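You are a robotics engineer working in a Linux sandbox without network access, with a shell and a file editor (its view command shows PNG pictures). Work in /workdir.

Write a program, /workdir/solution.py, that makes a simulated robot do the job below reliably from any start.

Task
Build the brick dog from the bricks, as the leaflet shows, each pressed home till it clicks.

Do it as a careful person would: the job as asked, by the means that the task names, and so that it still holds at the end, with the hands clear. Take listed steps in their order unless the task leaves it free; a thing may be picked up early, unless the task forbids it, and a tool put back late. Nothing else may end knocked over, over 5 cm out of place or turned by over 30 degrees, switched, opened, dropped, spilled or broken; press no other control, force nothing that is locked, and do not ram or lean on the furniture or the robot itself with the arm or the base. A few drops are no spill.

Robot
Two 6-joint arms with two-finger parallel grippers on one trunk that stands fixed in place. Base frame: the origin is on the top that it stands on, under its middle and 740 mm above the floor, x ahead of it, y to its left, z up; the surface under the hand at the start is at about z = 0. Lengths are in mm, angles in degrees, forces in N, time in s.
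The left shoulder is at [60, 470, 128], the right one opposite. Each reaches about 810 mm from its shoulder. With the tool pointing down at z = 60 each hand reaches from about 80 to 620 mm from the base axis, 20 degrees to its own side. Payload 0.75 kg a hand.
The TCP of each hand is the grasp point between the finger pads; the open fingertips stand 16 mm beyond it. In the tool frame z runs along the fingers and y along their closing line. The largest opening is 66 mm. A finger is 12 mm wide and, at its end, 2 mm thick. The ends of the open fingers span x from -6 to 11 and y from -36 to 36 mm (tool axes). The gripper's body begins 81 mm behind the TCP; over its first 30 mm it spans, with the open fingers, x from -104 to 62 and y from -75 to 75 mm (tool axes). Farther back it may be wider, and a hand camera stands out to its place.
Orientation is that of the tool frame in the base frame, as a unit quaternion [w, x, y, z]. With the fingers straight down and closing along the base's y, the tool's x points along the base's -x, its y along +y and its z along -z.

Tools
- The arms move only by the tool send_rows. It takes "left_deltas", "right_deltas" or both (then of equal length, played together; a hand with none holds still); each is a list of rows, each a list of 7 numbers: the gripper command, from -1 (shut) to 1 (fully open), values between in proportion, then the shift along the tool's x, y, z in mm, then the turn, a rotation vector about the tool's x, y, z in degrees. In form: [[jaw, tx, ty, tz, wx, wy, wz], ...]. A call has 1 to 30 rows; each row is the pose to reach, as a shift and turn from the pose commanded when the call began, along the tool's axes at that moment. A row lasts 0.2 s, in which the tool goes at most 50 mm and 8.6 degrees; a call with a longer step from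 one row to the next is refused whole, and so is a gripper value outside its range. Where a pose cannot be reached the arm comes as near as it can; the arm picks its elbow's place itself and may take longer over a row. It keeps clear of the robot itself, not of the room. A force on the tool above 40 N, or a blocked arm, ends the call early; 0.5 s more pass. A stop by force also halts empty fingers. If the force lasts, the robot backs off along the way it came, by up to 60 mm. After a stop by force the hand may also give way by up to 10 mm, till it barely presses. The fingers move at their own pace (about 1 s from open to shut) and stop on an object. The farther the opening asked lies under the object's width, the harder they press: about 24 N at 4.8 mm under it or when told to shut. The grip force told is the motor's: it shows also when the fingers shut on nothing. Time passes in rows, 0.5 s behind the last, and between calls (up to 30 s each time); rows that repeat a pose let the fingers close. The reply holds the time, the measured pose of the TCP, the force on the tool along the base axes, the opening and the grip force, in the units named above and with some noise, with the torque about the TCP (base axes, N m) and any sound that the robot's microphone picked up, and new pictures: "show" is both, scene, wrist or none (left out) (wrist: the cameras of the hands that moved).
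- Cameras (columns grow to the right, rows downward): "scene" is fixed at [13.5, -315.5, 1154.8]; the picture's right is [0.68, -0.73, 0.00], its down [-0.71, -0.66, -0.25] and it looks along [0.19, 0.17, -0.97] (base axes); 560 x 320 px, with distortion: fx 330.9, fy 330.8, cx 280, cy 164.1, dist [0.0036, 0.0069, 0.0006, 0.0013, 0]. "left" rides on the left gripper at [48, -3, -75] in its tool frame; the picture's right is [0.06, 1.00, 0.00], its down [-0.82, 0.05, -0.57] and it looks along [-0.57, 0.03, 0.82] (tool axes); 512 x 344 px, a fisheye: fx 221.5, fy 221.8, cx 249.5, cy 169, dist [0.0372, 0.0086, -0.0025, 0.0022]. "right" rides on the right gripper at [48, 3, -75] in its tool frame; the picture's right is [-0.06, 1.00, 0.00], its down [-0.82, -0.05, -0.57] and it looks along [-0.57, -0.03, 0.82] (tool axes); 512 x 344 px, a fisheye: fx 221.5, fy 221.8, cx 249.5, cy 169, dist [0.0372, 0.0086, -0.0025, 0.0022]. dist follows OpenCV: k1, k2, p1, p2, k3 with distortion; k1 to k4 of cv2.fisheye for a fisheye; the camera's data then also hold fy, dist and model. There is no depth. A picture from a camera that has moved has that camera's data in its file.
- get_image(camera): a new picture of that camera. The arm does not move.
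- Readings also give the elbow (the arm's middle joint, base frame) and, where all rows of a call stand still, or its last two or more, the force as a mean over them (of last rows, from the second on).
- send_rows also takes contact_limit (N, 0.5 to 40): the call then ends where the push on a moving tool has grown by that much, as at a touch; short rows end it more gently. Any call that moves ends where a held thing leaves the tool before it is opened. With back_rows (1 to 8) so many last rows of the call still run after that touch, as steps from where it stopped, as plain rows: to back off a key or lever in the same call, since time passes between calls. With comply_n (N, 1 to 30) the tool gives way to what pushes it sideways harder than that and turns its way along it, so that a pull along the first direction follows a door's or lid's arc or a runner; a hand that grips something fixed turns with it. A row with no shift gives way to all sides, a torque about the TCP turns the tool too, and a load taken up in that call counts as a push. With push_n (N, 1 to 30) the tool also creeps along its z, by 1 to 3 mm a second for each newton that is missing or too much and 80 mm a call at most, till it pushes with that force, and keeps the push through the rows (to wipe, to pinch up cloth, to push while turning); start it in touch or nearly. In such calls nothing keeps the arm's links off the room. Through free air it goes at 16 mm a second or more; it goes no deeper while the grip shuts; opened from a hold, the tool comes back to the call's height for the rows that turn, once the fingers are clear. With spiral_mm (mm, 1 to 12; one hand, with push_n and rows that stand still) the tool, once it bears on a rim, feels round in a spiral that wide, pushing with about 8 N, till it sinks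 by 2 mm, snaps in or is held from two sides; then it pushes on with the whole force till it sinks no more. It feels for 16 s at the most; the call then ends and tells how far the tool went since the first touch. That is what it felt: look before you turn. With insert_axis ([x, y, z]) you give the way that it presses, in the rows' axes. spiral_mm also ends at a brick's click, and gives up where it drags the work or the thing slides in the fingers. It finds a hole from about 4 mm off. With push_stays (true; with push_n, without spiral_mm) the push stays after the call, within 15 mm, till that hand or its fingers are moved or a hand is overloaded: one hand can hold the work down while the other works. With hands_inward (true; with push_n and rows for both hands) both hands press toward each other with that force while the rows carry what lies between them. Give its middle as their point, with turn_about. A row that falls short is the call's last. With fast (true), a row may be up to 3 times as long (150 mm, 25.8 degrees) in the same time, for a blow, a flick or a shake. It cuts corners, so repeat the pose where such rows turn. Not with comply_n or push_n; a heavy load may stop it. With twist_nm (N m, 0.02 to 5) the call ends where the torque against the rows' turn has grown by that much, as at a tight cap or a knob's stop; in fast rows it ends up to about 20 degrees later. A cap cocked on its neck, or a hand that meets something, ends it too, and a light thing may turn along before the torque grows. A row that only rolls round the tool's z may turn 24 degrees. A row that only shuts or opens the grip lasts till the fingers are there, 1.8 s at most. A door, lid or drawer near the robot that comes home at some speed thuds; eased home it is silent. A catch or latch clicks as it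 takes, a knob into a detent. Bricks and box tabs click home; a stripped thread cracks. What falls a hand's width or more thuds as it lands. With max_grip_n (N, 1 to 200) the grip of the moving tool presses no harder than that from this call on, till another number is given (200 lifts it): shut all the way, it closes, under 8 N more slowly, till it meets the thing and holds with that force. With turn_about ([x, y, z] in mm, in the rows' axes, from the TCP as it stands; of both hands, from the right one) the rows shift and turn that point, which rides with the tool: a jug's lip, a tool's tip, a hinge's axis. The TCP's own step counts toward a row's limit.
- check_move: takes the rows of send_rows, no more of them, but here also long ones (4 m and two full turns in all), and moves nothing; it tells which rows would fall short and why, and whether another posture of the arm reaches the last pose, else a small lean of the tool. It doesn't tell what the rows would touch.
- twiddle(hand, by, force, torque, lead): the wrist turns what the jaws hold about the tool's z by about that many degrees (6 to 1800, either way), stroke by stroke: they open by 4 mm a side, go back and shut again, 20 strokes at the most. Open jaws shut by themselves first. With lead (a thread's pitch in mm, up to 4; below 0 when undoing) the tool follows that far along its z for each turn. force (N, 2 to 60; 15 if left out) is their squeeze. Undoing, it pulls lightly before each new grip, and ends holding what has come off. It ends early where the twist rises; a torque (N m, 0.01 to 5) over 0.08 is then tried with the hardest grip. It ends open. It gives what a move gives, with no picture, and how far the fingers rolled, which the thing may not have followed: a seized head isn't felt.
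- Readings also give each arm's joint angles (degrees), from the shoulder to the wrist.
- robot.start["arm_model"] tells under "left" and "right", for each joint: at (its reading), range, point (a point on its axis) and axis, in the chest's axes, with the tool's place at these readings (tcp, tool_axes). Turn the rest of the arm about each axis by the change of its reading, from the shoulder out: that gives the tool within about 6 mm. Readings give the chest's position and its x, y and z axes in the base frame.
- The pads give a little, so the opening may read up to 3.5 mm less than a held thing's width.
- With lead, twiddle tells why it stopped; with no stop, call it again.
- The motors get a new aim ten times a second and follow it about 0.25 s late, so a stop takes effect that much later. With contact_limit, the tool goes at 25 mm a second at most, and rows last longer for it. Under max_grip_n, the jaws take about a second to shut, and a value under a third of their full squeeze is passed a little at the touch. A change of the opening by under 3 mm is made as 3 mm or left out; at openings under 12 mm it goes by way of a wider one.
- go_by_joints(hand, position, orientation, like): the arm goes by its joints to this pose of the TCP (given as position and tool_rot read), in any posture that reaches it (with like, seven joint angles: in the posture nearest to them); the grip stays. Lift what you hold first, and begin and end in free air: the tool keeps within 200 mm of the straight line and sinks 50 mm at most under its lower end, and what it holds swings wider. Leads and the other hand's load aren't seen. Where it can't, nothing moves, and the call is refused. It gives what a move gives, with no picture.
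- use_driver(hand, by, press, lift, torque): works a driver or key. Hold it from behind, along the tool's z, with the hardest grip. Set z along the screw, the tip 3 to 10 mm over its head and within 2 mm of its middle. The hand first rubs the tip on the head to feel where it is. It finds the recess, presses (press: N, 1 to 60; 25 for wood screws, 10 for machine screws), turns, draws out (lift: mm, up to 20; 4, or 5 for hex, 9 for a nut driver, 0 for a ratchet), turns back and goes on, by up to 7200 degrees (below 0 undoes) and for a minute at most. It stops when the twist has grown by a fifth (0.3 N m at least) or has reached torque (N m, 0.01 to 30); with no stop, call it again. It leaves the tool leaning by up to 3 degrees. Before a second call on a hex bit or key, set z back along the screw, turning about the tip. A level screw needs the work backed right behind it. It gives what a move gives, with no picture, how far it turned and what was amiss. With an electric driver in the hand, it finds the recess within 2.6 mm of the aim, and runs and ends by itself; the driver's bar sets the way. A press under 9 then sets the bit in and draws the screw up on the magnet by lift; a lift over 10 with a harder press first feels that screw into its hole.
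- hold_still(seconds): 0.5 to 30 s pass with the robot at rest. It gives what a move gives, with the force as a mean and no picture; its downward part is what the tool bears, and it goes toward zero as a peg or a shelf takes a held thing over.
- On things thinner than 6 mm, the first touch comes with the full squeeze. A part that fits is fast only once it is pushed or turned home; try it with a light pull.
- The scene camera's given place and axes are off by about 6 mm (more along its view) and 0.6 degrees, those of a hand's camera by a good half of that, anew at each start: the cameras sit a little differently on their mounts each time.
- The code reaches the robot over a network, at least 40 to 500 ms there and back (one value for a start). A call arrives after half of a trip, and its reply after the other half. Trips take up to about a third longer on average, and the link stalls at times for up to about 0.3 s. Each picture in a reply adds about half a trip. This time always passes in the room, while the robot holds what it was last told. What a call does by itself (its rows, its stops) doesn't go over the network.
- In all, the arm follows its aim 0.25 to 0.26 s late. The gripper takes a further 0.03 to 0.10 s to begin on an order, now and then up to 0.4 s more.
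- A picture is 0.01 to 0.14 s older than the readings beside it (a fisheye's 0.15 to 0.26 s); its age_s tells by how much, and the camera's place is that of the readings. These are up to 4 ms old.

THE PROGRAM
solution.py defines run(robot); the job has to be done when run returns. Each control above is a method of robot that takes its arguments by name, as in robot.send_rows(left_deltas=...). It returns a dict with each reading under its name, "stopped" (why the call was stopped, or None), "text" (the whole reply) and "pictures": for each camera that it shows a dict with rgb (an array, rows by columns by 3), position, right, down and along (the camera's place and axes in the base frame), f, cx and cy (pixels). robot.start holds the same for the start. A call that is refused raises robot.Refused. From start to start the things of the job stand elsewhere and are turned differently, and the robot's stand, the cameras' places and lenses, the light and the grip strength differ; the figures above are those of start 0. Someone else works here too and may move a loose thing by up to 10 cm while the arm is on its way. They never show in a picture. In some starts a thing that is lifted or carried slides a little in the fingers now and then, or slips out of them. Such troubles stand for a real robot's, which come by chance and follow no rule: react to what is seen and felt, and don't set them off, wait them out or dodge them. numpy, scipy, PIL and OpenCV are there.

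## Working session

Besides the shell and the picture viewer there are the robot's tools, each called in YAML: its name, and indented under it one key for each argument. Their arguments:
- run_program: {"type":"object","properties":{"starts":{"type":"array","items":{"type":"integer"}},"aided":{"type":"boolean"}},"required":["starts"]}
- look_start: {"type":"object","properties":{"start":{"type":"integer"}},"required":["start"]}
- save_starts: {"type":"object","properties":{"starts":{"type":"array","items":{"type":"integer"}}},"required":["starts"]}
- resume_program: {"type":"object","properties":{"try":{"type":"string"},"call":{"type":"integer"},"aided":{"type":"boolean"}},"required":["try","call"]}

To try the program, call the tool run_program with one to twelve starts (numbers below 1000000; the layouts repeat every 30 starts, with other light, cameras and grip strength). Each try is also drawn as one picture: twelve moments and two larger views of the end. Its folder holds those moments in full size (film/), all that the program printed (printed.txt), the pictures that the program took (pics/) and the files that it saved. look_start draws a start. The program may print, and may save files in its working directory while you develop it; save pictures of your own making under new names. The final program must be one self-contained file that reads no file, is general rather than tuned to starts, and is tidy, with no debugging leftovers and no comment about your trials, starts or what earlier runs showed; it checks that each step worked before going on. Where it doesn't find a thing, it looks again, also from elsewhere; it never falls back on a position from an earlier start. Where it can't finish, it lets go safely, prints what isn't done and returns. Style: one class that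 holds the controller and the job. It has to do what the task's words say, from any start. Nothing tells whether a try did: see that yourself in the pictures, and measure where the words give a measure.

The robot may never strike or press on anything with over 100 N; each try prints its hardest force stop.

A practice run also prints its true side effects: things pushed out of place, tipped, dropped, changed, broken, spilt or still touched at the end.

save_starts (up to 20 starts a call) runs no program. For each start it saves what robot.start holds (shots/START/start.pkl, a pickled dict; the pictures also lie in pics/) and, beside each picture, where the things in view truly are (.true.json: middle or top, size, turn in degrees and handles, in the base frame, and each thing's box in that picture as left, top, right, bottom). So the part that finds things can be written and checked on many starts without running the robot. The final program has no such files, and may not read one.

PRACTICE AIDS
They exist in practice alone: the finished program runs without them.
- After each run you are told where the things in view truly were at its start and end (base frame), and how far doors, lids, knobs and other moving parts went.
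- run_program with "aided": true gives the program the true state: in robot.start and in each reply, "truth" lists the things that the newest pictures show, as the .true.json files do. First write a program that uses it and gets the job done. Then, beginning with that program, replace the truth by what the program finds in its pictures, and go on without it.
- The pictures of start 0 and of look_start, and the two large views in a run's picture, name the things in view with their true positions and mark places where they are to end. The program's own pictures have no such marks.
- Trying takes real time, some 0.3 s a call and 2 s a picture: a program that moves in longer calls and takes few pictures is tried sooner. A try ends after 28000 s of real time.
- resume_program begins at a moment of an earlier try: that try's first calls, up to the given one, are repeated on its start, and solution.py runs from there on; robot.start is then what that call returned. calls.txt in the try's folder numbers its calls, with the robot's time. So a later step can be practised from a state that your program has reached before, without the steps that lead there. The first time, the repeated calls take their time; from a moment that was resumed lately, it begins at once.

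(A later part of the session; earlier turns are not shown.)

```bash
cd /workdir && sed -n 1,330p src/j1.py
```

```text
    # Searching

    def survey(self):
        """Looks over the whole table with both hands."""
        views, self.surveys = [], self.surveys + 1
        if self.surveys > MOST_SURVEYS:
            raise Defeat('a piece is nowhere to be seen')
        for arm in self.arms[::-1]:
            for row, y in enumerate(SURVEY_ROWS[arm.hand]):
                for x, pitch in SURVEY_VIEWS[::-1 if row % 2 else 1]:
                    self.travel(arm, self.reach(arm, down(x, y, 230, 0) @ pose(rotation=turn(y=-pitch))))
                    views.append((self.scan(arm), arm.q))
        for view, q in views:
            view.camera = self.tool(view.arm, q) @ view.arm.mount
        self.feet, self.fence = [foot for view, _ in views for foot in sheet_feet(view, view.hidden)], (0, 0)
        self.loose = [t for t in self.loose if t.askew or distances(self.fixtures(), apply(self.place_of(t), UP[None] * 6)).min() > 0]

    def look_at(self, centre, heights, twist=0, arms=None):
        """Takes a hand over a point and scans from there. Returns the view, or None if no hand gets there."""
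        solids = self.obstacles()
        arms = arms or sorted(self.arms, key=lambda arm: np.linalg.norm(centre - arm.chain.shoulder))
        for arm, height, offset in product(arms, heights, (0, 45, -45, 90, -90, 135, -135, 180)):
            bearing = np.degrees(np.arctan2(*(centre - arm.chain.shoulder)[1::-1]))
            try:
                q = self.reach(arm, down(*centre[:2], height, bearing + offset + twist) @ pose((-10, 0, 0)), pivot=centre)
                if clearance(solids, self.tool(arm, q), self.load_points(arm)) > 12 and self.allowed(arm, self.tool(arm, q)):
                    self.travel(arm, q)
                    return self.scan(arm)
            except Setback:
                self.withdraw(arm)
        return None

    def find(self, kind):
        """Loose bricks of a kind. Looks closer, and then everywhere again, as long as there is none."""
        def promise(thing):
            spare = sum(other.known and other.kind == thing.kind for other in self.loose) > needed.count(thing.kind)
            doubt = thing.known * (3 if spare else -3 * thing.detail ** 2) - 2.5 * thing.looks
            return doubt - thing.misfits.get(kind, 5 if thing.misfits else 3.5) - self.gap_to(thing, middle) / 300
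        needed, middle = [step.kind for step in self.steps[len(self.dog.parts) - 1:]], self.place_of(self.dog)[:3, 3]
        for least in (-6, -9):
            for _ in range(25):
                found = [thing for thing in self.loose if thing.known and thing.kind == kind]
                if found:
                    return found
                doubtful = max((thing for thing in self.loose if family(thing.kind) == family(kind)), key=promise, default=None)
                if doubtful is None or promise(doubtful) < least:
                    break
                doubtful.looks += 1
                self.look_at(self.place_of(doubtful)[:3, 3], (105, 140, 180, 230), 100 * (doubtful.looks - 1))
            if least == -6:
                self.survey()
        self.note_fall(kind, middle, [])
        raise Setback('the %s stands nowhere on the table' % kind)

    def find_dog(self, arms=None):
        self.dog_seen = False
        for twist in (0, 120, 240) if self.dog else ():
            if not self.dog_seen:
                self.look_at(self.place_of(self.dog)[:3, 3], (230, 260), twist, arms)
        if not self.dog_seen:
            self.survey()
        if not self.dog_seen:
            raise Setback('the plate is not to be found')

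    def note_fall(self, kind, point, others=None):
        """Notes that a brick lies somewhere near a point, and which things are not it."""
        others = [thing for thing in self.loose if thing.known] if others is None else others
        self.fallen = Record(kind=kind, point=point * [1, 1, 0], others=others, ruled_out=[])

    def lose(self, arm):
        self.note_fall(arm.held.kind, self.tool(arm)[:3, 3])
        arm.held = None

    def spot_fallen(self, view, near, radius):
        """The best guess for the fallen brick among the patches of its colour that nothing else accounts for."""
        kind, dog, guesses = self.fallen.kind, self.place_of(self.dog), []
        hidden = cv2.dilate(self.hidden(view.arm, view, self.dog.parts[1:]), np.ones((5, 5), np.uint8))
        covers = self.covers(view.arm, inverse(view.camera))
        for blob in blobs(view, hidden, self.foot(), [family(kind)]):
            centre = on_level(view, blob.centre, 10)[0]
            area = blob.area * (np.linalg.norm(centre - view.camera[:3, 3]) / view.K[0, 0]) ** 2
            if (area < 150 or blob.shares[shape(kind).colour] < 0.25 or np.linalg.norm((centre - near)[:2]) > radius
                    or not self.may_be_brick(view, centre) or any(self.gap_to(thing, centre) < 12 for thing in self.fallen.others)):
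                continue
            levels = {0.0} | {place[2, 3] + s.height + STUD_HEIGHT for s, place in self.dog.parts if distances(
                part_solids(s, dog @ place), on_level(view, blob.centre, place[2, 3] + s.height + 10)).min() < 18}
            guess = fallen_guess(view, blob, kind, sorted(levels), covers)
            rivals = [g.score for g in identify(view, blob, covers, (5, 5, 2, 1, 1, 5)) if g.kind != kind]
            if guess and guess.fit.match > 0.3 and guess.score > max(rivals, default=0):
                guess.middle = apply(guess.place, mass_centre(kind))
                guesses += [guess] * all(np.linalg.norm(guess.middle - point) > 15 for point in self.fallen.ruled_out)
        return max(guesses, key=lambda guess: guess.score, default=None)

    def hunt(self):
        """Finds the brick that fell, however it has come to lie: from high up first, and then from close by."""
        point = self.fallen.point
        spots = [np.array([x, y, 0.0]) for x in (130, 290, 450) for y in range(-540, 400, 180)]
        for count, spot in enumerate([point] * 3 + sorted(spots, key=lambda spot: np.linalg.norm(spot - point))):
            view = self.look_at(spot, (170, 200, 230, 260), 120 * count * (count < 3))
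            guess = view and self.spot_fallen(view, spot, 400)
            if guess is None:
                continue
            closer = []
            for twist in (0, 120, 240):
                view = self.look_at(guess.middle, guess.middle[2] + np.array([85, 115, 150, 190]), twist)
                closer += filter(None, [view and self.spot_fallen(view, guess.middle, 60)])
                best = max(closer, key=lambda other: other.fit.match, default=None)
                if best and best.fit.match > (0.52, 0.46, 0.4)[twist // 120]:
                    return self.adopt(best)
            self.fallen.ruled_out.append(guess.middle)
        raise Defeat('the %s is nowhere to be seen' % self.fallen.kind)

    def adopt(self, guess):
        """Enters the fallen brick as found, on the table or wherever it lies."""
        others, self.fallen, step = self.fallen.others, None, self.steps[len(self.dog.parts) - 1]
        self.loose = [thing for thing in self.loose if any(thing is other for other in others)
                      or family(thing.kind) != family(guess.kind) or self.gap_to(thing, guess.middle) > 30]
        site = self.place_of(self.dog) @ step.site
        gaps = [inverse(site @ flat(0, 0, 0, yaw)) @ guess.place for yaw in range(0, 360, symmetry(step.kind))]
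        if guess.kind == step.kind and any(lying_of(step.kind, site, gap).aside < 1.5 and abs(gap[2, 3]) < 4 for gap in gaps):
            self.dog.parts.append((shape(step.kind), step.site))
            return
        thing = self.new_thing(guess.kind, guess.place)
        thing.known, thing.detail, thing.votes, thing.others = True, 1.0, {guess.kind: 10.0}, others
        if guess.place[2, 2] < 0.997 or guess.place[2, 3] > 5:
            self.set_askew(thing, guess.place)
        self.loose.append(thing)

    # Planning

    def strain(self, arm, tool, width, solids):
        """How awkward it is to come down to a pose of the hand; infinite if it can't be done."""
        high = self.joints_for(arm, raised(tool, 27))
        q = None if high is None else self.joints_for(arm, tool, high)
        room = -1 if q is None else clearance(solids, raised(tool, 2), hand_points(width + 8))
        if room < 0.5:
            return np.inf
        stretch = np.linalg.norm(apply(tool, -WRIST * UP) - arm.chain.shoulder)
        return max(0, 4.5 - room) + (max(0, stretch - 560) / 22) ** 2 + (max(0, 230 - stretch) / 40) ** 2 + (abs(q[5]) / 165) ** 4

    def best_site(self, arm, step, held, width, solids):
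        """The step's site, turned by the piece's symmetry to suit the hand's pose in the piece's frame."""
        sites = [step.site @ flat(0, 0, 0, yaw) for yaw in range(0, 360, symmetry(step.kind))]
        options = [(self.strain(arm, self.place_of(self.dog) @ site @ held, width, solids), site) for site in sites]
        return min(options, key=lambda option: option[0])

    def best_pick(self, thing, solids, step=None, limit=np.inf, place=None):
        """The easiest grasp of a brick, or of it at another place; with a step, one that also sets it there."""
        best, banned = None, thing.banned if place is None else set()
        place = self.pose_of(thing) if place is None else place
        for way, arm in product(grasps(thing.kind) if place[2, 2] > 0.8 else righting_grasps(thing.kind, place[2, :3]), self.arms):
            if way.cost >= limit or (step and not way.level) or (arm.hand, way.key) in banned:
                continue
            cost = way.cost + 20 * (place @ way.tool)[2, 1] ** 2 + self.strain(arm, place @ way.tool, way.span, solids)
            if step and cost < limit:
                cost += self.best_site(arm, step, way.held, way.width, solids)[0]
            if cost < limit and not self.allowed(arm, place @ way.tool, (0, 30, 55, 80)):
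                banned.add((arm.hand, way.key))
            elif cost < limit:
                best, limit = Record(thing=thing, arm=arm, way=way, cost=cost), cost
        return best

    def easiest(self, step, solids):
        """What the step costs with the best of all grasps."""
        best = np.inf
        for way, arm in product(grasps(step.kind), self.arms):
            if way.level and way.cost < best:
                best = min(best, way.cost + self.best_site(arm, step, way.held, way.width, solids)[0])
        return best

    def allowance(self, step, solids):
        """What the step may cost before it is better to put the brick down and take it anew."""
        return self.easiest(step, solids) + DETOUR * (1 + step.relays)

    def plan_pick(self, things, step=None):
        for goal in (step, None) if step else (None,):
            limit = self.allowance(goal, self.obstacles()) if goal else np.inf
            plans = [self.best_pick(thing, self.obstacles(thing), goal, limit) for thing in things]
            if any(plans):
                return min(filter(None, plans), key=lambda plan: plan.cost)
        for thing in things:
            thing.banned = set()
        self.look_at(self.place_of(things[0])[:3, 3], (140, 180, 230), 50 * things[0].looks)
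        things[0].looks += 1
        raise Setback('there is no way to grasp the %s' % things[0].kind)

    def free_place(self, arm, step, lie):
        """A place on the table where this arm can put its brick and one arm can take it on to its step."""
        thing, now = arm.held, self.obstacles()
        then = self.obstacles(later=self.steps[len(self.dog.parts) - 1:step.number])
        limit, best = self.allowance(step, then), None
        spots = np.array([(x, y, 5.0) for x in range(90, 440, 20) for y in range(-480, 180, 20)])
        spans = np.array([np.linalg.norm((spots - other.chain.shoulder)[:, :2], axis=1) for other in self.arms])
        site = apply(self.place_of(self.dog), step.site[:3, 3])
        builder = min(self.arms, key=lambda other: np.linalg.norm(site - other.chain.shoulder))
        far = spans[[other is arm or other is builder for other in self.arms]].max(0)
        room = np.minimum(distances([s for s in then if s is not TABLE], spots).min(0), 70 if lie is UPRIGHT else 100)
        worth = room - np.maximum(far - 480, 0) * 0.4 - np.linalg.norm(spots - self.tool(arm)[:3, 3], axis=1) * 0.03
        worth -= 1000 * ((room < 30) | (spans.min(0) < 235) | (np.linalg.norm(spots, axis=1) < 130))
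        for rank, k in enumerate(np.argsort(-worth)[:80]):
            for yaw in range(0, 360, 30):
                place, bound = flat(*spots[k, :2], 0, yaw), best.cost if best else np.inf
                points = apply(place @ lie, brick_points(thing.kind))
                if (k, yaw) in thing.banned or distances([s for s in now if s is not TABLE], points).min() < 14:
                    continue
                cost = self.strain(arm, place @ lie @ inverse(arm.grip), thing.width, now)
                if cost < bound and lie is UPRIGHT and limit < np.inf:
                    plan = self.best_pick(thing, then, step, min(bound - cost, limit), place)
                    cost += plan.cost if plan else limit + 10
                if cost < bound:
                    best = Record(place=place, cost=cost, key=(k, yaw))
            if best and best.cost < limit - DETOUR + 1.5 + 0.5 * rank:
                break
        if best is None:
            raise Setback('there is no free place on the table')
        thing.banned.add(best.key)
        return best.place

    # Fine moves

    def shake_in(self, arm, target, show=False):
        """Comes to rest at a pose. The joints stick, so they are shaken less and less, and their lead is learnt."""
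        goal = self.reach(arm, target, arm.q)
        path = joint_path(arm.chain, arm.command, goal + arm.lead, 6)
        if not self.play(arm, path + [goal + arm.lead + (-1) ** k * (1 - k / 10) * DITHER for k in range(11)], show):
            raise Setback('a move was stopped')
        arm.lead += 0.6 * (goal - arm.q)
        return pose_gap(target, self.tool(arm))

    def settle(self, arm, target, tolerance, tries=4):
        return any((np.abs(self.shake_in(arm, target)[:3]) < tolerance).all() for _ in range(tries))

    def set_jaw(self, arm, width):
        arm.jaw = float(np.clip(2 * width / OPENING - 1, -1, 1))
        self.play(arm, [arm.command] * 2)

    def roomy_opening(self, tool, width, solids):
        room = {extra: clearance(solids, raised(tool, 3), hand_points(width + extra)) for extra in (8, 11, 14, 17)}
        return width + max(room, key=lambda extra: min(room[extra], extra / 2))

    def lift(self, arm, height, show=False, first=25 * UP):
        """Raises the hand, beginning with the shift given."""
        poses = pose(first) @ self.tool(arm), over(arm.chain.shoulder, pose(first * [1, 1, 0]) @ self.tool(arm), height)
        self.follow(arm, [self.reach(arm, T, arm.q) for T in poses], 9, show)

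    def withdraw(self, arm):
        """Gets the hand up into free air after something went wrong."""
        if arm.held and arm.width < arm.held.width - 6:
            self.lose(arm)
        here, higher = (clearance(self.obstacles(), raised(self.tool(arm), z), self.load_points(arm)) for z in (0, 40))
        if self.tool(arm)[2, 3] < 220 and (here < min(15, higher - 2) or not arm.exact):
            self.lift(arm, 40)
        if not arm.held:
            arm.jaw = 1.0

    def press(self, arm, above, first, most, gently=False):
        """Pushes straight down on a brick that stands so far above its seat, harder step by step, then eases off.
        Ends at a sound, where something gives way, or at a force: the first until the studs are in, then the most."""
        start, sounds, force = self.tool(arm), self.sounds, 0
        for _ in range(20):
            force = max(force, arm.push)
            depth = start[2, 3] - self.tool(arm)[2, 3]
            goal = self.joints_for(arm, raised(start, -depth), arm.q)
            limit = most if above - depth < 3.4 else first
            if self.sounds > sounds or goal is None or depth > above + (0.6 if gently else 2) or arm.push > limit:
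                break
            torque = -forward(arm.chain, arm.q)[1][2] * 180 / np.pi * (2.5 if gently else 5)
            if not self.play(arm, [arm.command + torque / STIFFNESS + 0.5 * (goal - arm.q)]):
                break
        self.play(arm, joint_path(arm.chain, arm.command, arm.q + resting_lead(arm.chain, arm.q), 8) or [arm.command])
        return force

    def touch_down(self, arm, target, beside):
        """Lands on a pose: all joints but the shoulder are shaken to their last angles just above it, coming from
        beside it, until they are right; then the shoulder alone lowers the hand."""
        goal, start = (self.joints_for(arm, T, arm.q) for T in (target, beside))
        if goal is None or start is None:
            raise Setback('the site is out of reach')
        J = forward(arm.chain, goal)[1]
        rise = np.eye(6)[1] / J[2, 1]
        lead = resting_lead(arm.chain, goal, -1)
        for count in range(8):
            path = [goal + 4 * rise + lead + (1 - k / 10) * ((-1) ** k * DITHER + start - goal) for k in range(11)]
            if not self.play(arm, joint_path(arm.chain, arm.command, path[0], 4)[:-1] + path):
                raise Setback('a move was stopped')
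            height = J[2] @ (arm.q - goal)
            miss = arm.q - goal - height * rise
            if np.linalg.norm(J[:2] @ miss) < 0.45 + 0.04 * count:
                break
            lead -= miss * [1, 0, 1, 1, 1, 1] / (count + 1.5)
        self.play(arm, list(np.linspace(arm.command, arm.command - height * rise + [0, 0.35, 0, 0, 0, 0], 6)[1:]), show=True)

    # Handling

    def approach(self, plan):
        """Brings the hand over the brick in two looks. Returns whether the brick is still where the plan had it."""
        arm, thing, kind = plan.arm, plan.thing, plan.thing.kind
        for height in (80, 50):
            before = self.pose_of(thing)
            self.travel(arm, self.reach(arm, over(arm.chain.shoulder, before @ plan.way.tool, height), pivot=before[:3, 3]))
            view = self.scan(arm)
            if not any(thing is other for other in self.loose) or thing.kind != kind:
                return False
            if not thing.fresh and not self.sight(arm, view, thing, 2.0):
                self.doubt(thing)
                return False
            if np.abs(to_twist(inverse(before) @ self.pose_of(thing))).max() > 12:
                return False
        return True

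    def doubt(self, thing):
        thing.known, thing.votes = False, {}
        if thing.askew:
            self.forget(thing)
            self.note_fall(thing.kind, self.place_of(thing)[:3, 3], thing.others)

    def pick(self, things, step=None):
        """Goes to the best of the bricks and takes it. Returns the arm, or None if the close look changed the plan."""
        def above(height):
            return over(arm.chain.shoulder, self.pose_of(thing) @ way.tool, height)
        plan = self.plan_pick(things, step)
        arm, thing, way = plan.arm, plan.thing, plan.way
        thing.banned.add((arm.hand, way.key))
        if not self.approach(plan):
            thing.banned.discard((arm.hand, way.key))
            return None
        solids, thin = self.obstacles(thing), shape(thing.kind).height == PLATE
        if self.strain(arm, above(0), way.span, solids) == np.inf:
            return None
        opening = self.roomy_opening(above(0), way.span, solids)
```

```bash
cd /workdir && sed -n 330,600p src/j1.py; cat src/z0.py; cat mk.sh
```

```text
        opening = self.roomy_opening(above(0), way.span, solids)
        arm.jaw = 2 * opening / OPENING - 1
        top = apply(self.pose_of(thing), hull_points(thing.kind))[:, 2].max() - apply(above(0), TIP)[2]
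        self.follow(arm, [self.reach(arm, above(max(top, 16) + 11), arm.q)], 12)
        self.shake_in(arm, above(top + 6.5), show=True)
        before = self.pose_of(thing)
        if not self.sight(arm, self.look(arm), thing) or np.abs(to_twist(inverse(before) @ self.pose_of(thing))).max() > 4 + 4 * thing.askew:
            raise Setback('the %s is not under the fingers' % thing.kind)
        if not self.settle(arm, above(0), (2, 2, 0.8 if thin else 1.5)) and abs(pose_gap(above(0), self.tool(arm))[2]) > 3:
            raise Setback('the fingers do not get down beside the %s' % thing.kind)
        slid = (inverse(self.tool(arm)) @ self.pose_of(thing) - inverse(way.tool))[:3, 3] * [1, 0, 1]
        arm.grip = pose(slid) @ inverse(way.held)
        self.set_jaw(arm, 0)
        if abs(arm.width - way.width + 1) > 4:
            self.set_jaw(arm, opening)
            raise Setback('the fingers missed the %s' % thing.kind)
        self.forget(thing)
        arm.held, thing.width, thing.match, thing.failures = thing, way.width, 0.6, 0
        thing.askew, thing.parts = False, [(shape(thing.kind), UPRIGHT)]
        points, solids = self.load_points(arm), [s for s in solids if s is not TABLE]
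        shifts = [np.array([*radius * direction, 4]) for radius in (3, 6) for direction in COMPASS[::2]]
        self.lift(arm, 30, True, max([4 * UP] + shifts, key=lambda s: min(clearance(solids, pose(s) @ self.tool(arm), points), 4)))
        self.check_grip(arm, self.look(arm))
        return arm

    def release(self, arm, solids, first=25 * UP):
        opening, arm.held = self.roomy_opening(self.tool(arm), arm.held.width, solids), None
        self.set_jaw(arm, opening)
        self.lift(arm, 40, first=first)
        arm.jaw = 1.0

    def put_down(self, arm, step):
        """Puts the held brick on the table, as near upright as can be."""
        def above(height):
            return raised(place @ lie @ inverse(arm.grip), height)
        thing, lie = arm.held, best_release(arm.held.kind, arm.grip, arm.held.width).lie
        place = self.free_place(arm, step, lie)
        self.travel(arm, self.reach(arm, above(45)))
        self.check_grip(arm, self.scan(arm))
        solids = self.obstacles()
        if self.strain(arm, above(1), thing.width, solids) == np.inf:
            raise Setback('the place on the table is not free')
        self.follow(arm, [self.reach(arm, above(12), arm.q)], 12)
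        self.settle(arm, above(0), (5, 5, 1.5), 3)
        if lie is UPRIGHT and thing.match > 0.35:
            self.set_place(thing, self.tool(arm) @ arm.grip, 2.0)
            thing.banned = set()
            self.loose.append(thing)
        else:
            self.note_fall(thing.kind, place[:3, 3])
        self.release(arm, solids, 25 * UP if lie is UPRIGHT else -35 * self.tool(arm)[:3, 2])

    def take_stock(self, arm, site, looseness=1.0):
        """Sees the dog and the held brick in one picture. Returns how the brick lies from its site."""
        view = self.look(arm)
        self.check_grip(arm, view)
        self.dog_seen = self.spot_dog(arm, view, looseness)
        return lying_of(arm.held.kind, site, inverse(self.dog.seen @ site) @ self.tool(arm) @ arm.grip)

    def over_site(self, arm, site, height, shift=(0, 0)):
        return self.dog.seen @ pose((*shift, height)) @ site @ inverse(arm.grip)

    def bring(self, arm, step, site):
        """Brings the held brick close over its site in three looks. Returns whether the plan still holds."""
        for height in (55, 30, 15):
            if height > 15:
                self.dog.seen = self.place_of(self.dog)
                self.travel(arm, self.reach(arm, self.over_site(arm, site, height, 3 * step.away)))
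            elif self.strain(arm, self.over_site(arm, site, 0), arm.held.width, self.obstacles()) == np.inf:
                arm.held.failures += 1
                return False
            else:
                if step.away.any():
                    self.shake_in(arm, self.over_site(arm, site, 29, 4 * step.away))
                self.follow(arm, [self.reach(arm, self.over_site(arm, site, height, 4 * step.away), arm.q)], 5, show=True)
            before = self.dog.seen
            self.take_stock(arm, site, 0.1 if height > 15 else 1.0)
            if not self.dog_seen:
                raise Setback('the plate is not where it was')
            if np.abs(to_twist(inverse(before) @ self.dog.seen)).max() > 12:
                return False
        return True

    def attach(self, arm, step, site):
        """Sets the held brick on its studs, presses it and lets go. Where it lands on the studs' tops, it tries again."""
        sounds, bias = self.sounds, np.zeros(2)
        for attempt in range(8):
            aim = 0.7 * COMPASS[7 * attempt % 24] * (attempt > 3) - 0.6 * step.away - bias
            self.touch_down(arm, *(self.over_site(arm, site, STUD_HEIGHT, aim + k * step.away) for k in (0, 3)))
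            lying = self.take_stock(arm, site)
            if lying.above < STUD_HEIGHT + 1:
                bias = np.clip(bias + 0.3 * lying.shift, -1, 1)
            for doubt in (0.8, 0):
                if self.sounds > sounds or not is_engaged(lying, doubt):
                    break
                force = self.press(arm, lying.above, 29 if is_engaged(lying) else 16, 29, step.overhangs)
                lying = lying if self.sounds > sounds else self.take_stock(arm, site)
                if force > 26 or lying.above < 1:
                    break
            caught = self.sounds > sounds or is_engaged(lying)
            if not caught:
                landed = arm.q
                self.follow(arm, [self.reach(arm, self.over_site(arm, site, 15, 3 * step.away), arm.q)], 5, show=True)
                self.take_stock(arm, site)
                caught = not self.dog_seen  # the plate has come up with the brick
                if caught:
                    self.follow(arm, [landed], 3)
                    self.press(arm, lying.above + 1, 29, 29, step.overhangs)
            if caught:
                solids = self.obstacles()
                self.dog.parts.append((shape(step.kind), step.site))
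                return self.release(arm, solids)
        arm.held.failures += 2
        raise Setback('the %s does not find its studs' % step.kind)

    def standing(self, arm, step):
        """How the piece of a step lies on the dog, or None if it isn't there."""
        view = self.look(arm)
        self.dog_seen = self.spot_dog(arm, view, 1.0)
        if not self.dog_seen:
            raise Setback('the plate is not where it was')
        T = inverse(view.camera) @ self.dog.seen @ step.site
        covers = finger_covers(inverse(arm.mount @ T), arm.width)
        covers += [(s, inverse(step.site) @ place) for s, place in self.dog.parts[1:] if place is not step.site]
        fits = [fit_edges(view, T @ pose(shift), [(shape(step.kind), UPRIGHT)], covers, (2, 2, 3, 2, 2, 2))
                for shift in ((0, 0, 0), (0, 0, 3), (2, 0, 0), (-2, 0, 0), (0, 2, 0), (0, -2, 0))]
        fit = max(fits, key=lambda fit: fit.match)
        return lying_of(step.kind, step.site, inverse(T) @ fit.T) if fit.match > 0.33 else None

    def push_home(self, step):
        """Pushes with the fingertips on a piece that has not clicked, or on the head after its joint has popped."""
        def cost(option):
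            arm, tool = option
            return self.strain(arm, raised(self.place_of(self.dog) @ tool, 3), opening - 8, solids) - 40 * (-1 - tool[2, 2])
        necks = [other for other in self.steps[:step.number + 1] if other.on_neck]
        pushed = necks[-1] if necks and self.pops and step.pushes % 2 == 0 else step
        (tools, opening), solids = pushing_poses(pushed), self.obstacles()
        arm, tool = min(product(self.arms, tools), key=cost)
        self.travel(arm, self.reach(arm, raised(self.place_of(self.dog) @ tool, 30)))
        lying, before = self.standing(arm, pushed), self.place_of(self.dog)
        if pushed is step and not (lying and is_engaged(lying, 5 if self.pops else 1)):
            self.dog.parts.pop()
            self.note_fall(step.kind, (before @ step.site)[:3, 3])
            raise Setback('the %s has come off again' % step.kind)
        arm.jaw = 2 * opening / OPENING - 1
        target, above = self.dog.seen @ tool, max(lying.above, 0) if lying else 1.0
        self.follow(arm, [self.reach(arm, raised(target, 15), arm.q)], 5)
        self.touch_down(arm, raised(target, above), raised(target, above))
        self.press(arm, above + 1, 38, 38)
        step.pushes += 1
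        if lying and lying.above < 0.8 and step.pushes > (3 if self.pops else 1):
            self.joints = step.number + 1
        self.lift(arm, 30)
        arm.jaw = 1.0

    # The job

    def make_room(self, step):
        """Moves aside a brick that would be too hard to grasp once the dog beside it has grown. Returns whether it did."""
        for thing in self.loose:
            uses = [later for later in self.steps[step.number + 1:] if thing.known and later.kind == thing.kind]
            if not uses or thing.looks > 5 or self.gap_to(thing, self.place_of(self.dog)[:3, 3]) > 200:
                continue
            now, then = (self.best_pick(thing, self.obstacles(thing, self.steps[step.number:end]))
                         for end in (step.number, min(step.number + 1, uses[-1].number)))
            if now and (then is None or then.cost > now.cost + 3):
                thing.looks += 2
                arm = self.pick([thing])
                if arm:
                    self.put_down(arm, uses[-1])
                return True
        return False

    def deliver(self, arm, step):
        """Builds the held brick in if it is the step's and the grip suits, or else puts it down."""
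        thing, solids = arm.held, self.obstacles()
        thing.failures += 2 * (thing.match < 0.35)
        if thing.kind == step.kind and thing.failures < 2 and arm.grip[2, 2] < -0.79 and abs(arm.grip[1, 2]) < 0.07:
            cost, site = self.best_site(arm, step, inverse(arm.grip), thing.width, solids)
            if cost < self.allowance(step, solids) + 1:
                if self.bring(arm, step, site):
                    self.attach(arm, step, site)
                return
        self.put_down(arm, next((later for later in self.steps[step.number:] if later.kind == thing.kind), step))
        step.relays += thing.kind == step.kind

    def advance(self, step):
        """Does the next thing that the step needs."""
        arm = next((arm for arm in self.arms if arm.held), None)
        askew = [thing for thing in self.loose if thing.askew]
        if not self.dog_seen:
            self.find_dog(arm and [arm])
        elif arm:
            self.deliver(arm, step)
        elif self.fallen:
            self.hunt()
        elif len(self.dog.parts) > step.number + 1:
            self.push_home(step)
        elif askew:
            self.pick(askew, step if askew[0].kind == step.kind else None)
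        elif not self.make_room(step):
            self.pick(self.find(step.kind), step)

    def choose_direction(self):
        """The plate is the same either way round: the dog faces the way that is easier to build."""
        totals = []
        for _ in range(2):
            self.state[self.dog.slots[2]] += 180
            totals.append(sum(min(20, self.easiest(step, self.obstacles(later=self.steps[:step.number]))) for step in self.steps))
        self.state[self.dog.slots[2]] += 180 * (totals[0] < totals[1])

    def persist(self, action, finished, what):
        """Repeats an action until something holds, getting the hands clear after each setback."""
        troubled = False
        for _ in range(MOST_ATTEMPTS):
            try:
                for arm in self.arms if troubled else ():
                    self.withdraw(arm)
                if finished():
                    return
                troubled = False
                action()
            except (Setback, self.robot.Refused) as trouble:
                self.report(trouble)
                troubled = True
                for thing in filter(None, (arm.held for arm in self.arms)):
                    thing.failures += 0.5
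        if not finished():
            raise Defeat('gave up on ' + what)

    def is_done(self, step):
        return len(self.dog.parts) > step.number + 1 and self.joints > step.number

    def build(self):
        self.persist(self.find_dog, lambda: self.dog_seen, 'finding the plate')
        self.choose_direction()
        for step in self.steps:
            self.joints, self.pops = step.number, 0
            self.persist(lambda: self.advance(step), lambda: self.is_done(step), 'the ' + step.kind)

    def clear_away(self):
        """Puts down what a hand still holds and parks both arms."""
        for arm in self.arms:
            self.withdraw(arm)
            if arm.held:
                self.put_down(arm, self.steps[len(self.dog.parts) - 1])
        for arm in self.arms:
            self.park(arm)

    def report(self, trouble):
        print('Trying again:', trouble)

    def work(self):
        try:
            self.build()
            print('The dog is built, and every piece has been pressed home.')
        except Defeat as defeat:
            missing = self.steps[min(self.joints, len(self.dog.parts) - 1) if self.dog else 0:]
            print('Not finished: %s. Not on yet: %s.' % (defeat, ', '.join(step.kind for step in missing)))
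        try:
            self.persist(self.clear_away, lambda: all(arm.parked for arm in self.arms), 'parking the arms')
        except Defeat as defeat:
            print('Not finished: %s.' % defeat)

def run(robot):
    BrickDog(robot).work()
cd /workdir; python fmt.py core.py v0 k0 d0 g0 p0 j0 j1; python fmt.py final.py v0 k0 d0 g0 p0 j0 j1 z0
cat core.py src/dev_tail.py $1 > solution.py; cd tmp; python -c "import sys; sys.path.insert(0,'..'); import solution"
```

```bash
cd /workdir && cat mock.py dbg.py; cat src/dev_tail.py
```

```text
"""kinematic mock: planner logic only"""
from dev import *
from core import *
import sys,traceback
from multiprocessing import Pool
class Refused(Exception): pass
class Mock(BrickDog):
    def __init__(self,i,seed):
        self.out=[]; self.rng=np.random.default_rng(seed*100+i); self.seed=seed; self.calls=0; self.worst=(99,''); self.asks=0; self.puts=0
        super().__init__(Record(start=load(i),Refused=Refused))
        for k,c,y in truth(i):
            if k=='base': self.dog=self.new_thing('base',flat(c[0],c[1],0,y))
            else: self.add(k,flat(c[0],c[1],0,y))
        x,y0,y1=pickle.load(open('/workdir/tmp/feet.pkl','rb'))[i%30]; m=max(0,420-(y1-y0))/2; self.feet=[(x,y0-m,y1+m)]
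        for need in [s.kind for s in self.steps]:
            if sum(t.kind==need for t in self.loose)<sum(s.kind==need for s in self.steps):
                t=self.add(need,flat(300,-100,0,0)); self.shove(t,260,18)
        if seed:
            for t in self.rng.choice(len(self.loose),4): self.shove(self.loose[t],100,5)
            if seed>1: self.shove(self.dog,100,5)
        for a in self.arms: self.state[a.slots]=self.rng.normal(0,ARM_SPREAD*.6); a.exact=True
        self.dog_seen=True
    def add(self,k,P):
        t=self.new_thing(k,P); t.known=True; t.detail=1; self.loose.append(t); return t
    def shove(self,t,r,gap):
        P=self.place_of(t)
        for _ in range(300):
            Q=pose((*self.rng.uniform(-r,r,2)*.75,0))@P@flat(0,0,0,self.rng.uniform(-30,30))
            S=[b for o in self.loose+[self.dog] if o is not t for b in self.solids_of(o)]+self.fixtures()[1:]
            d=min(np.linalg.norm((Q[:3,3]-a.chain.shoulder)[:2]) for a in self.arms)
            if distances(S,apply(Q,brick_points(t.kind))).min()>gap and Q[0,3]>60 and 122<d<(560 if t is self.dog else 620): self.set_place(t,Q); return
    def say(self,*a): self.out.append(' '.join(map(str,a)))
    def report(self,t): self.say('SETBACK',len(self.dog.parts)-1,t)
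    def play(self,arm,path,show=False):
        self.calls+=1; who=[f.name for f in traceback.extract_stack()[-4:-1]]
        if 'go' in who:
            S,P=self.obstacles(),self.load_points(arm)
            c=min(distances(S,apply(self.tool(arm,q-resting_lead(arm.chain,q)),P)).min() for q in path)
            if c<self.worst[0]: self.worst=(round(float(c),1),len(self.dog.parts)-1)
        m=min(self.spare(arm,q) for q in path)
        if m<-3: self.say('BODY',who[-2:],round(m))
        arm.command=path[-1].copy(); arm.parked=False
        arm.q=arm.command-resting_lead(arm.chain,arm.command,-1)
        if arm.jaw>-.99: arm.width=(arm.jaw+1)*33
        elif not arm.held: arm.width=self.way.width-1
        return True
    def plan_pick(self,things,step=None):
        p=super().plan_pick(things,step); self.way=p.way; return p
    def spare(self,arm,q):
        T=forward(arm.chain,q)[0]; inward=(arm.chain.shoulder-T[:3,3])*[1,1,0]; r=np.linalg.norm(inward); u=inward/r
        if r>215: return 99
        off=np.degrees(np.arcsin(min(1,abs(T[:3,1]@u)))); pitch=np.degrees(np.arcsin(T[:3,2]@u))
        tab=np.array([[[200,160,120,112,108],[200,160,140,128,124],[205,168,160,148,140],[215,185,175,165,160]],[[170,124,124,124,128],[175,140,136,136,140],[185,156,148,144,144],[200,170,165,160,160]],[[160,120,124,124,120],[165,132,132,132,132],[175,140,140,140,140],[190,160,160,160,160]]],float)
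        from scipy.interpolate import interpn
        return r-interpn(([12,60,95],[0,25,45,90],[-24,0,16,32,48]),tab,np.clip([T[2,3],off,pitch],[12,0,-24],[95,90,48]))[0]
    def allowed(self,arm,T,heights=(0,)):
        inward=(arm.chain.shoulder-T[:3,3])*[1,1,0]
        for h in heights if np.linalg.norm(inward)<215 else ():
            self.asks+=1; q=self.joints_for(arm,pose(3*unit(inward))@over(arm.chain.shoulder,T,h))
            if q is None or self.spare(arm,q)<0: return False
        return True
    def look(self,arm): return None
    def scan(self,arm):
        for t in self.loose: t.fresh=True
        self.dog_seen=True
    def sight(self,*a): return True
    def spot_dog(self,*a): self.dog.seen=self.place_of(self.dog); return True
    def check_grip(self,arm,view):
        if self.seed and self.rng.random()<.1: arm.grip=turned_about(arm.grip,TIP-3*UP,turn(y=self.rng.normal(0,3)))
    def touch_down(self,arm,target,beside):
        goal,start=(self.joints_for(arm,T,arm.q) for T in (target,beside))
        if goal is None or start is None: raise Setback('the site is out of reach')
        self.play(arm,[goal+resting_lead(arm.chain,goal,-1)])
    def press(self,arm,above,first,most,gently=False):
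        if most>30 or self.rng.random()<.6:
            if most<30 or self.rng.random()<.7: self.joints+=1; self.sounds+=1
            if gently and self.rng.random()<.5: self.joints-=1; self.pops+=1
        else: self.play(arm,[arm.command+[0,.0,0,0,0,0]])
        return 28
    def standing(self,arm,step): self.spot_dog(); return Record(aside=0,above=0)
    def take_stock(self,arm,site,looseness=1):
        l=super().take_stock(arm,site); l.above=min(l.above,3); return l
    def put_down(self,arm,step): self.puts+=1; super().put_down(arm,step)
    def hunt(self): f=self.fallen; self.fallen=None; self.say('HUNT',f.kind); self.add(f.kind,flat(*f.point,0))
    def find_dog(self,arms=None): self.dog_seen=True
    def work(self):
        try: self.build(); self.clear_away()
        except Exception as e: self.say('FAILED',traceback.format_exc()[-600:] if not isinstance(e,Defeat) else e)
def one(a):
    t=time.process_time(); J=Mock(*a); J.work(); o=[]
    for l in J.out:
        if o and o[-1][0]==l: o[-1][1]+=1
        else: o.append([l,1])
    return '%s puts %d asks %d worst %s cpu %.0f %s'%(a,J.puts,J.asks,J.worst,time.process_time()-t,'; '.join('%s x%d'%tuple(x) for x in o)[-700:])
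if __name__=='__main__':
    for o in Pool(2).imap(one,[(i,s) for s in eval(sys.argv[2]) for i in eval(sys.argv[1])]): print(o,flush=True)
from mock import *
class D(Mock):
    def plan_pick(self,things,step=None):
        p=super().plan_pick(things,step); self.last=(p.thing.kind,self.state[p.thing.slots].round(),p.arm.hand,p.way.key,round(p.cost,1)); return p
    def route(self,arm,goal):
        S,P=self.obstacles(),self.load_points(arm)
        def show(tag):
            print(tag,len(self.dog.parts)-1,self.last,'held',arm.held and arm.held.kind,'dog',self.state[self.dog.slots],[f.name for f in traceback.extract_stack()[-7:-2]])
            for q in (arm.q,goal):
                T=self.tool(arm,q); r=rooms(S,T,P); k=r.argmin(); print('   ',T[:3,3],T[:3,2],T[:3,0],q,'room %.1f'%r[k],inverse(S[k].back)[:3,3],S[k].half,S[k].top)
        try: w=super().route(arm,goal)
        except Setback as e: show(e); raise Defeat('x')
        path=[q for a,b in zip([arm.q]+w,w) for q in joint_path(arm.chain,a,b,25)]
        if path:
            R=np.array([distances(S,apply(self.tool(arm,q),P)).min(1) for q in path])
            if R.min()<0:
                i,k=np.unravel_index(R.argmin(),R.shape); show('HIT'); print('  hit',R.min(),self.tool(arm,path[i])[:3,3],inverse(S[k].back)[:3,3],S[k].half,S[k].top); print(np.array(w))
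        return w
    def report(self,t):
        if 'grasp' in str(t): print(t,[(x.kind,self.state[x.slots]) for x in self.loose if x.kind in str(t)]); raise Defeat('x')
def one(a):
    import io,contextlib; f=io.StringIO()
    with contextlib.redirect_stdout(f): D(*a).work()
    return str(a)+'\n'+f.getvalue()[:2500]
if __name__=='__main__':
    for o in Pool(2).imap(one,eval(sys.argv[1])): print(o)

import pickle, time, traceback, base64, zlib
np.set_printoptions(suppress=True, precision=2, linewidth=160)
def brief(r):
    return [l[:230] for l in r['text'].split('\n') if not l.startswith(('left_','right_','chest','t:','truth','right joints','left joints','stops so far'))]
OUT=open('dev.txt','w'); RESUME=None
class Counting:
    def __init__(self,robot): self.r=robot; self.n=0; self.asks=0; self.start=robot.start; self.Refused=robot.Refused
    def __getattr__(self,name):
        def f(**k):
            self.n+=1; self.asks+=name=='check_move'
            return getattr(self.r,name)(**k)
        return f
class Dev(BrickDog):
    def __init__(self, robot):
        self.log=[]; self.t=0; self.forces=[]; self.snaps={}; robot=Counting(robot); self.robot=robot
        if RESUME:
            robot.n,d=pickle.loads(zlib.decompress(base64.b64decode(RESUME))); self.__dict__.update(d); self.pictures={}; self.reply={}
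        else: super().__init__(robot)
    @property
    def calls(self): return self.robot.n
    def say(self,*a): print('[%d %.0f]'%(self.calls,self.t),*a,file=OUT,flush=True)
    def read(self, reply):
        super().read(reply); self.t=reply['t']; self.reply=reply
        b=brief(reply)
        if self.calls>0 and (b and (b!=['heard: click'] or not any(f.name=='press' for f in traceback.extract_stack()[-7:])) or reply['stopped']): self.say('  reply',b)
    def advance(self,step):
        self.snaps[self.calls]=zlib.compress(pickle.dumps((self.calls,{k:v for k,v in self.__dict__.items() if k not in('robot','log','snaps','pictures','reply')})))
        super().advance(step)
    def build(self):
        if not RESUME: return super().build()
        first=min(self.joints,len(self.dog.parts)-1)
        for step in self.steps[first:]:
            if step.number>first: self.joints,self.pops=step.number,0
            self.persist(lambda: self.advance(step), lambda: self.is_done(step), 'the ' + step.kind)
    def is_done(self,step):
        r=super().is_done(step)
        if r: self.say('DONE',step.number,step.kind,'pushes',step.pushes,'pops',self.pops,'asks',self.robot.asks)
        return r
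    def look(self, arm):
        if arm.hand not in self.pictures:
            self.pictures[arm.hand]=self.robot.get_image(camera=arm.hand)['pictures'][arm.hand]
        p=dict(self.pictures[arm.hand]); v=super().look(arm)
        p['rgb']=cv2.imencode('.png',p['rgb'])[1]
        self.log.append(dict(picture=p,camera=v.camera.copy(),hand=arm.hand,q=arm.q.copy(),tool=self.tool(arm),mount=arm.mount,width=arm.width,t=self.t,call=self.calls,fits=[],
                             held=arm.held and arm.held.kind,grip=getattr(arm,'grip',None),who=[f.name for f in traceback.extract_stack()[-5:-1]],foot=self.foot(),
                             fallen=self.fallen and self.fallen.kind,dog=self.dog and (self.place_of(self.dog),len(self.dog.parts)),truth=self.reply.get('truth')))
        return v
    def measure(self, arm, view, thing, T, slack=None):
        f=super().measure(arm, view, thing, T, slack)
        self.log[-1]['fits'].append((thing.kind,f.match,f.count,f.T,f.uv.astype(np.float32))); return f
    def update(self, arm, view, thing, fit):
        before=self.state[thing.slots].copy(); ok=super().update(arm, view, thing, fit)
        self.log[-1]['camera']=view.camera.copy()
        if not ok: self.say('  rejected',thing.kind,round(fit.match,2),fit.count,to_twist(inverse(self.place_of(thing))@view.camera@fit.T))
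        elif thing is self.dog and np.abs(before-self.state[thing.slots]).max()>5: self.say('  dog moved',before,self.state[thing.slots])
        return ok
    def report(self,trouble): self.say('SETBACK',trouble)
    def check_grip(self,arm,view):
        g=arm.grip; f=super().check_grip(arm,view); d=to_twist(arm.grip@inverse(g)); d[:3]=arm.grip[:3,3]-g[:3,3]
        self.log[-1]['fits'].append(('held',f.match,f.count,f.T,f.uv.astype(np.float32)))
        if np.abs(d).max()>1.2 or f.match<.45: self.say('  grip %.2f %d'%(f.match,f.count),d)
        return f
    def take_stock(self,arm,site,looseness=1.0):
        l=super().take_stock(arm,site,looseness)
        if not self.dog_seen: self.say('  UNSEEN dog',[(f[0],round(f[1],2),f[2]) for f in self.log[-1]['fits']])
        if l.above<9: self.say('  lying aside %.2f above %.2f'%(l.aside,l.above),to_twist(l.gap),'F',arm.push,'n',getattr(self,'tries',0),'m %.2f %.2f'%(self.log[-1]['fits'][0][1],self.log[-1]['fits'][-1][1]))
        return l
    def press(self,arm,*a):
        self.forces=[]; z=self.tool(arm)[2,3]; c=self.joints; r=super().press(arm,*a)
        self.say('  press',' '.join('%.0f/%.1f%s'%(f,z-h,s) for f,h,s in self.forces)); return r
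    def play(self,arm,path,show=False):
        r=super().play(arm,path,show); self.forces=self.forces[-40:]+[(arm.push,float(self.tool(arm)[2,3]),''.join(re.findall('heard:(.*)',self.reply['text'])))]; return r
    def touch_down(self,arm,target,beside):
        c=self.calls; super().touch_down(arm,target,beside); self.tries=self.calls-c-1
    def plan_pick(self,things,step=None):
        p=super().plan_pick(things,step); T=self.pose_of(p.thing)@p.way.tool
        self.say('plan',p.thing.kind,self.state[p.thing.slots],p.arm.hand,'cost %.1f/%.1f'%(p.cost,p.way.cost),p.way.key,'ASKEW %s'%self.pose_of(p.thing)[2] if p.thing.askew else ''); return p
    def put_down(self,arm,step):
        r=best_release(arm.held.kind,arm.grip,arm.held.width); self.say('put down',arm.held.kind,'' if r.lie is UPRIGHT else ('FLIP',r.lie[2],round(r.cost,1)))
        super().put_down(arm,step); self.say('  at',self.tool(arm)[:3,3])
    def look_at(self,centre,heights,twist=0,arms=None): self.say('look at',centre[:2],round(heights[0])); return super().look_at(centre,heights,twist,arms)
    def survey(self):
        super().survey(); self.say('SURVEYED known',sum(t.known for t in self.loose),'unknown',sum(not t.known for t in self.loose),'foot',np.round(self.foot() or 0))
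    def standing(self,arm,step):
        l=super().standing(arm,step); self.say('TOP PRESS',step.number,'standing',l and to_twist(l.gap)); return l
    def spot_fallen(self,view,near,radius):
        g=super().spot_fallen(view,near,radius)
        if g: self.log[-1]['fits'].append(('FALLEN',g.fit.match,g.fit.count,g.fit.T,g.fit.uv.astype(np.float32)))
        self.say('  fallen?',g and (g.middle,g.place[2],round(g.fit.match,2),round(g.score,1))); return g
    def is_gone(self,view,thing):
        g=super().is_gone(view,thing)
        if g and thing.known: self.say('  gone',thing.kind,self.state[thing.slots],thing.noticed)
        return g
    def settle(self,arm,target,tolerance,tries=4):
        c=self.calls; r=super().settle(arm,target,tolerance,tries)
        if not r: self.say('  settle',r,self.calls-c,pose_gap(target,self.tool(arm)))
        return r
    def inventory(self):
        return [(t.kind,t.known,self.state[t.slots].round(1).tolist(),round(t.detail,2),{k:round(v,2) for k,v in t.votes.items()}) for t in self.loose]
    def save(self):
        pickle.dump(dict(log=self.log,loose=self.inventory(),dog=self.dog and self.state[self.dog.slots]),open('log.pkl','wb'))
        pickle.dump(self.snaps,open('snaps.pkl','wb'))

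def run(robot):
    J=Dev(robot); t0=time.process_time()
    try: J.work()
    except Exception: J.say(traceback.format_exc())
    finally: J.save()
    print('parts',J.dog and len(J.dog.parts)-1,'joints',J.joints,'sounds',J.sounds,'t',J.t,'cpu %.0f'%(time.process_time()-t0))
```

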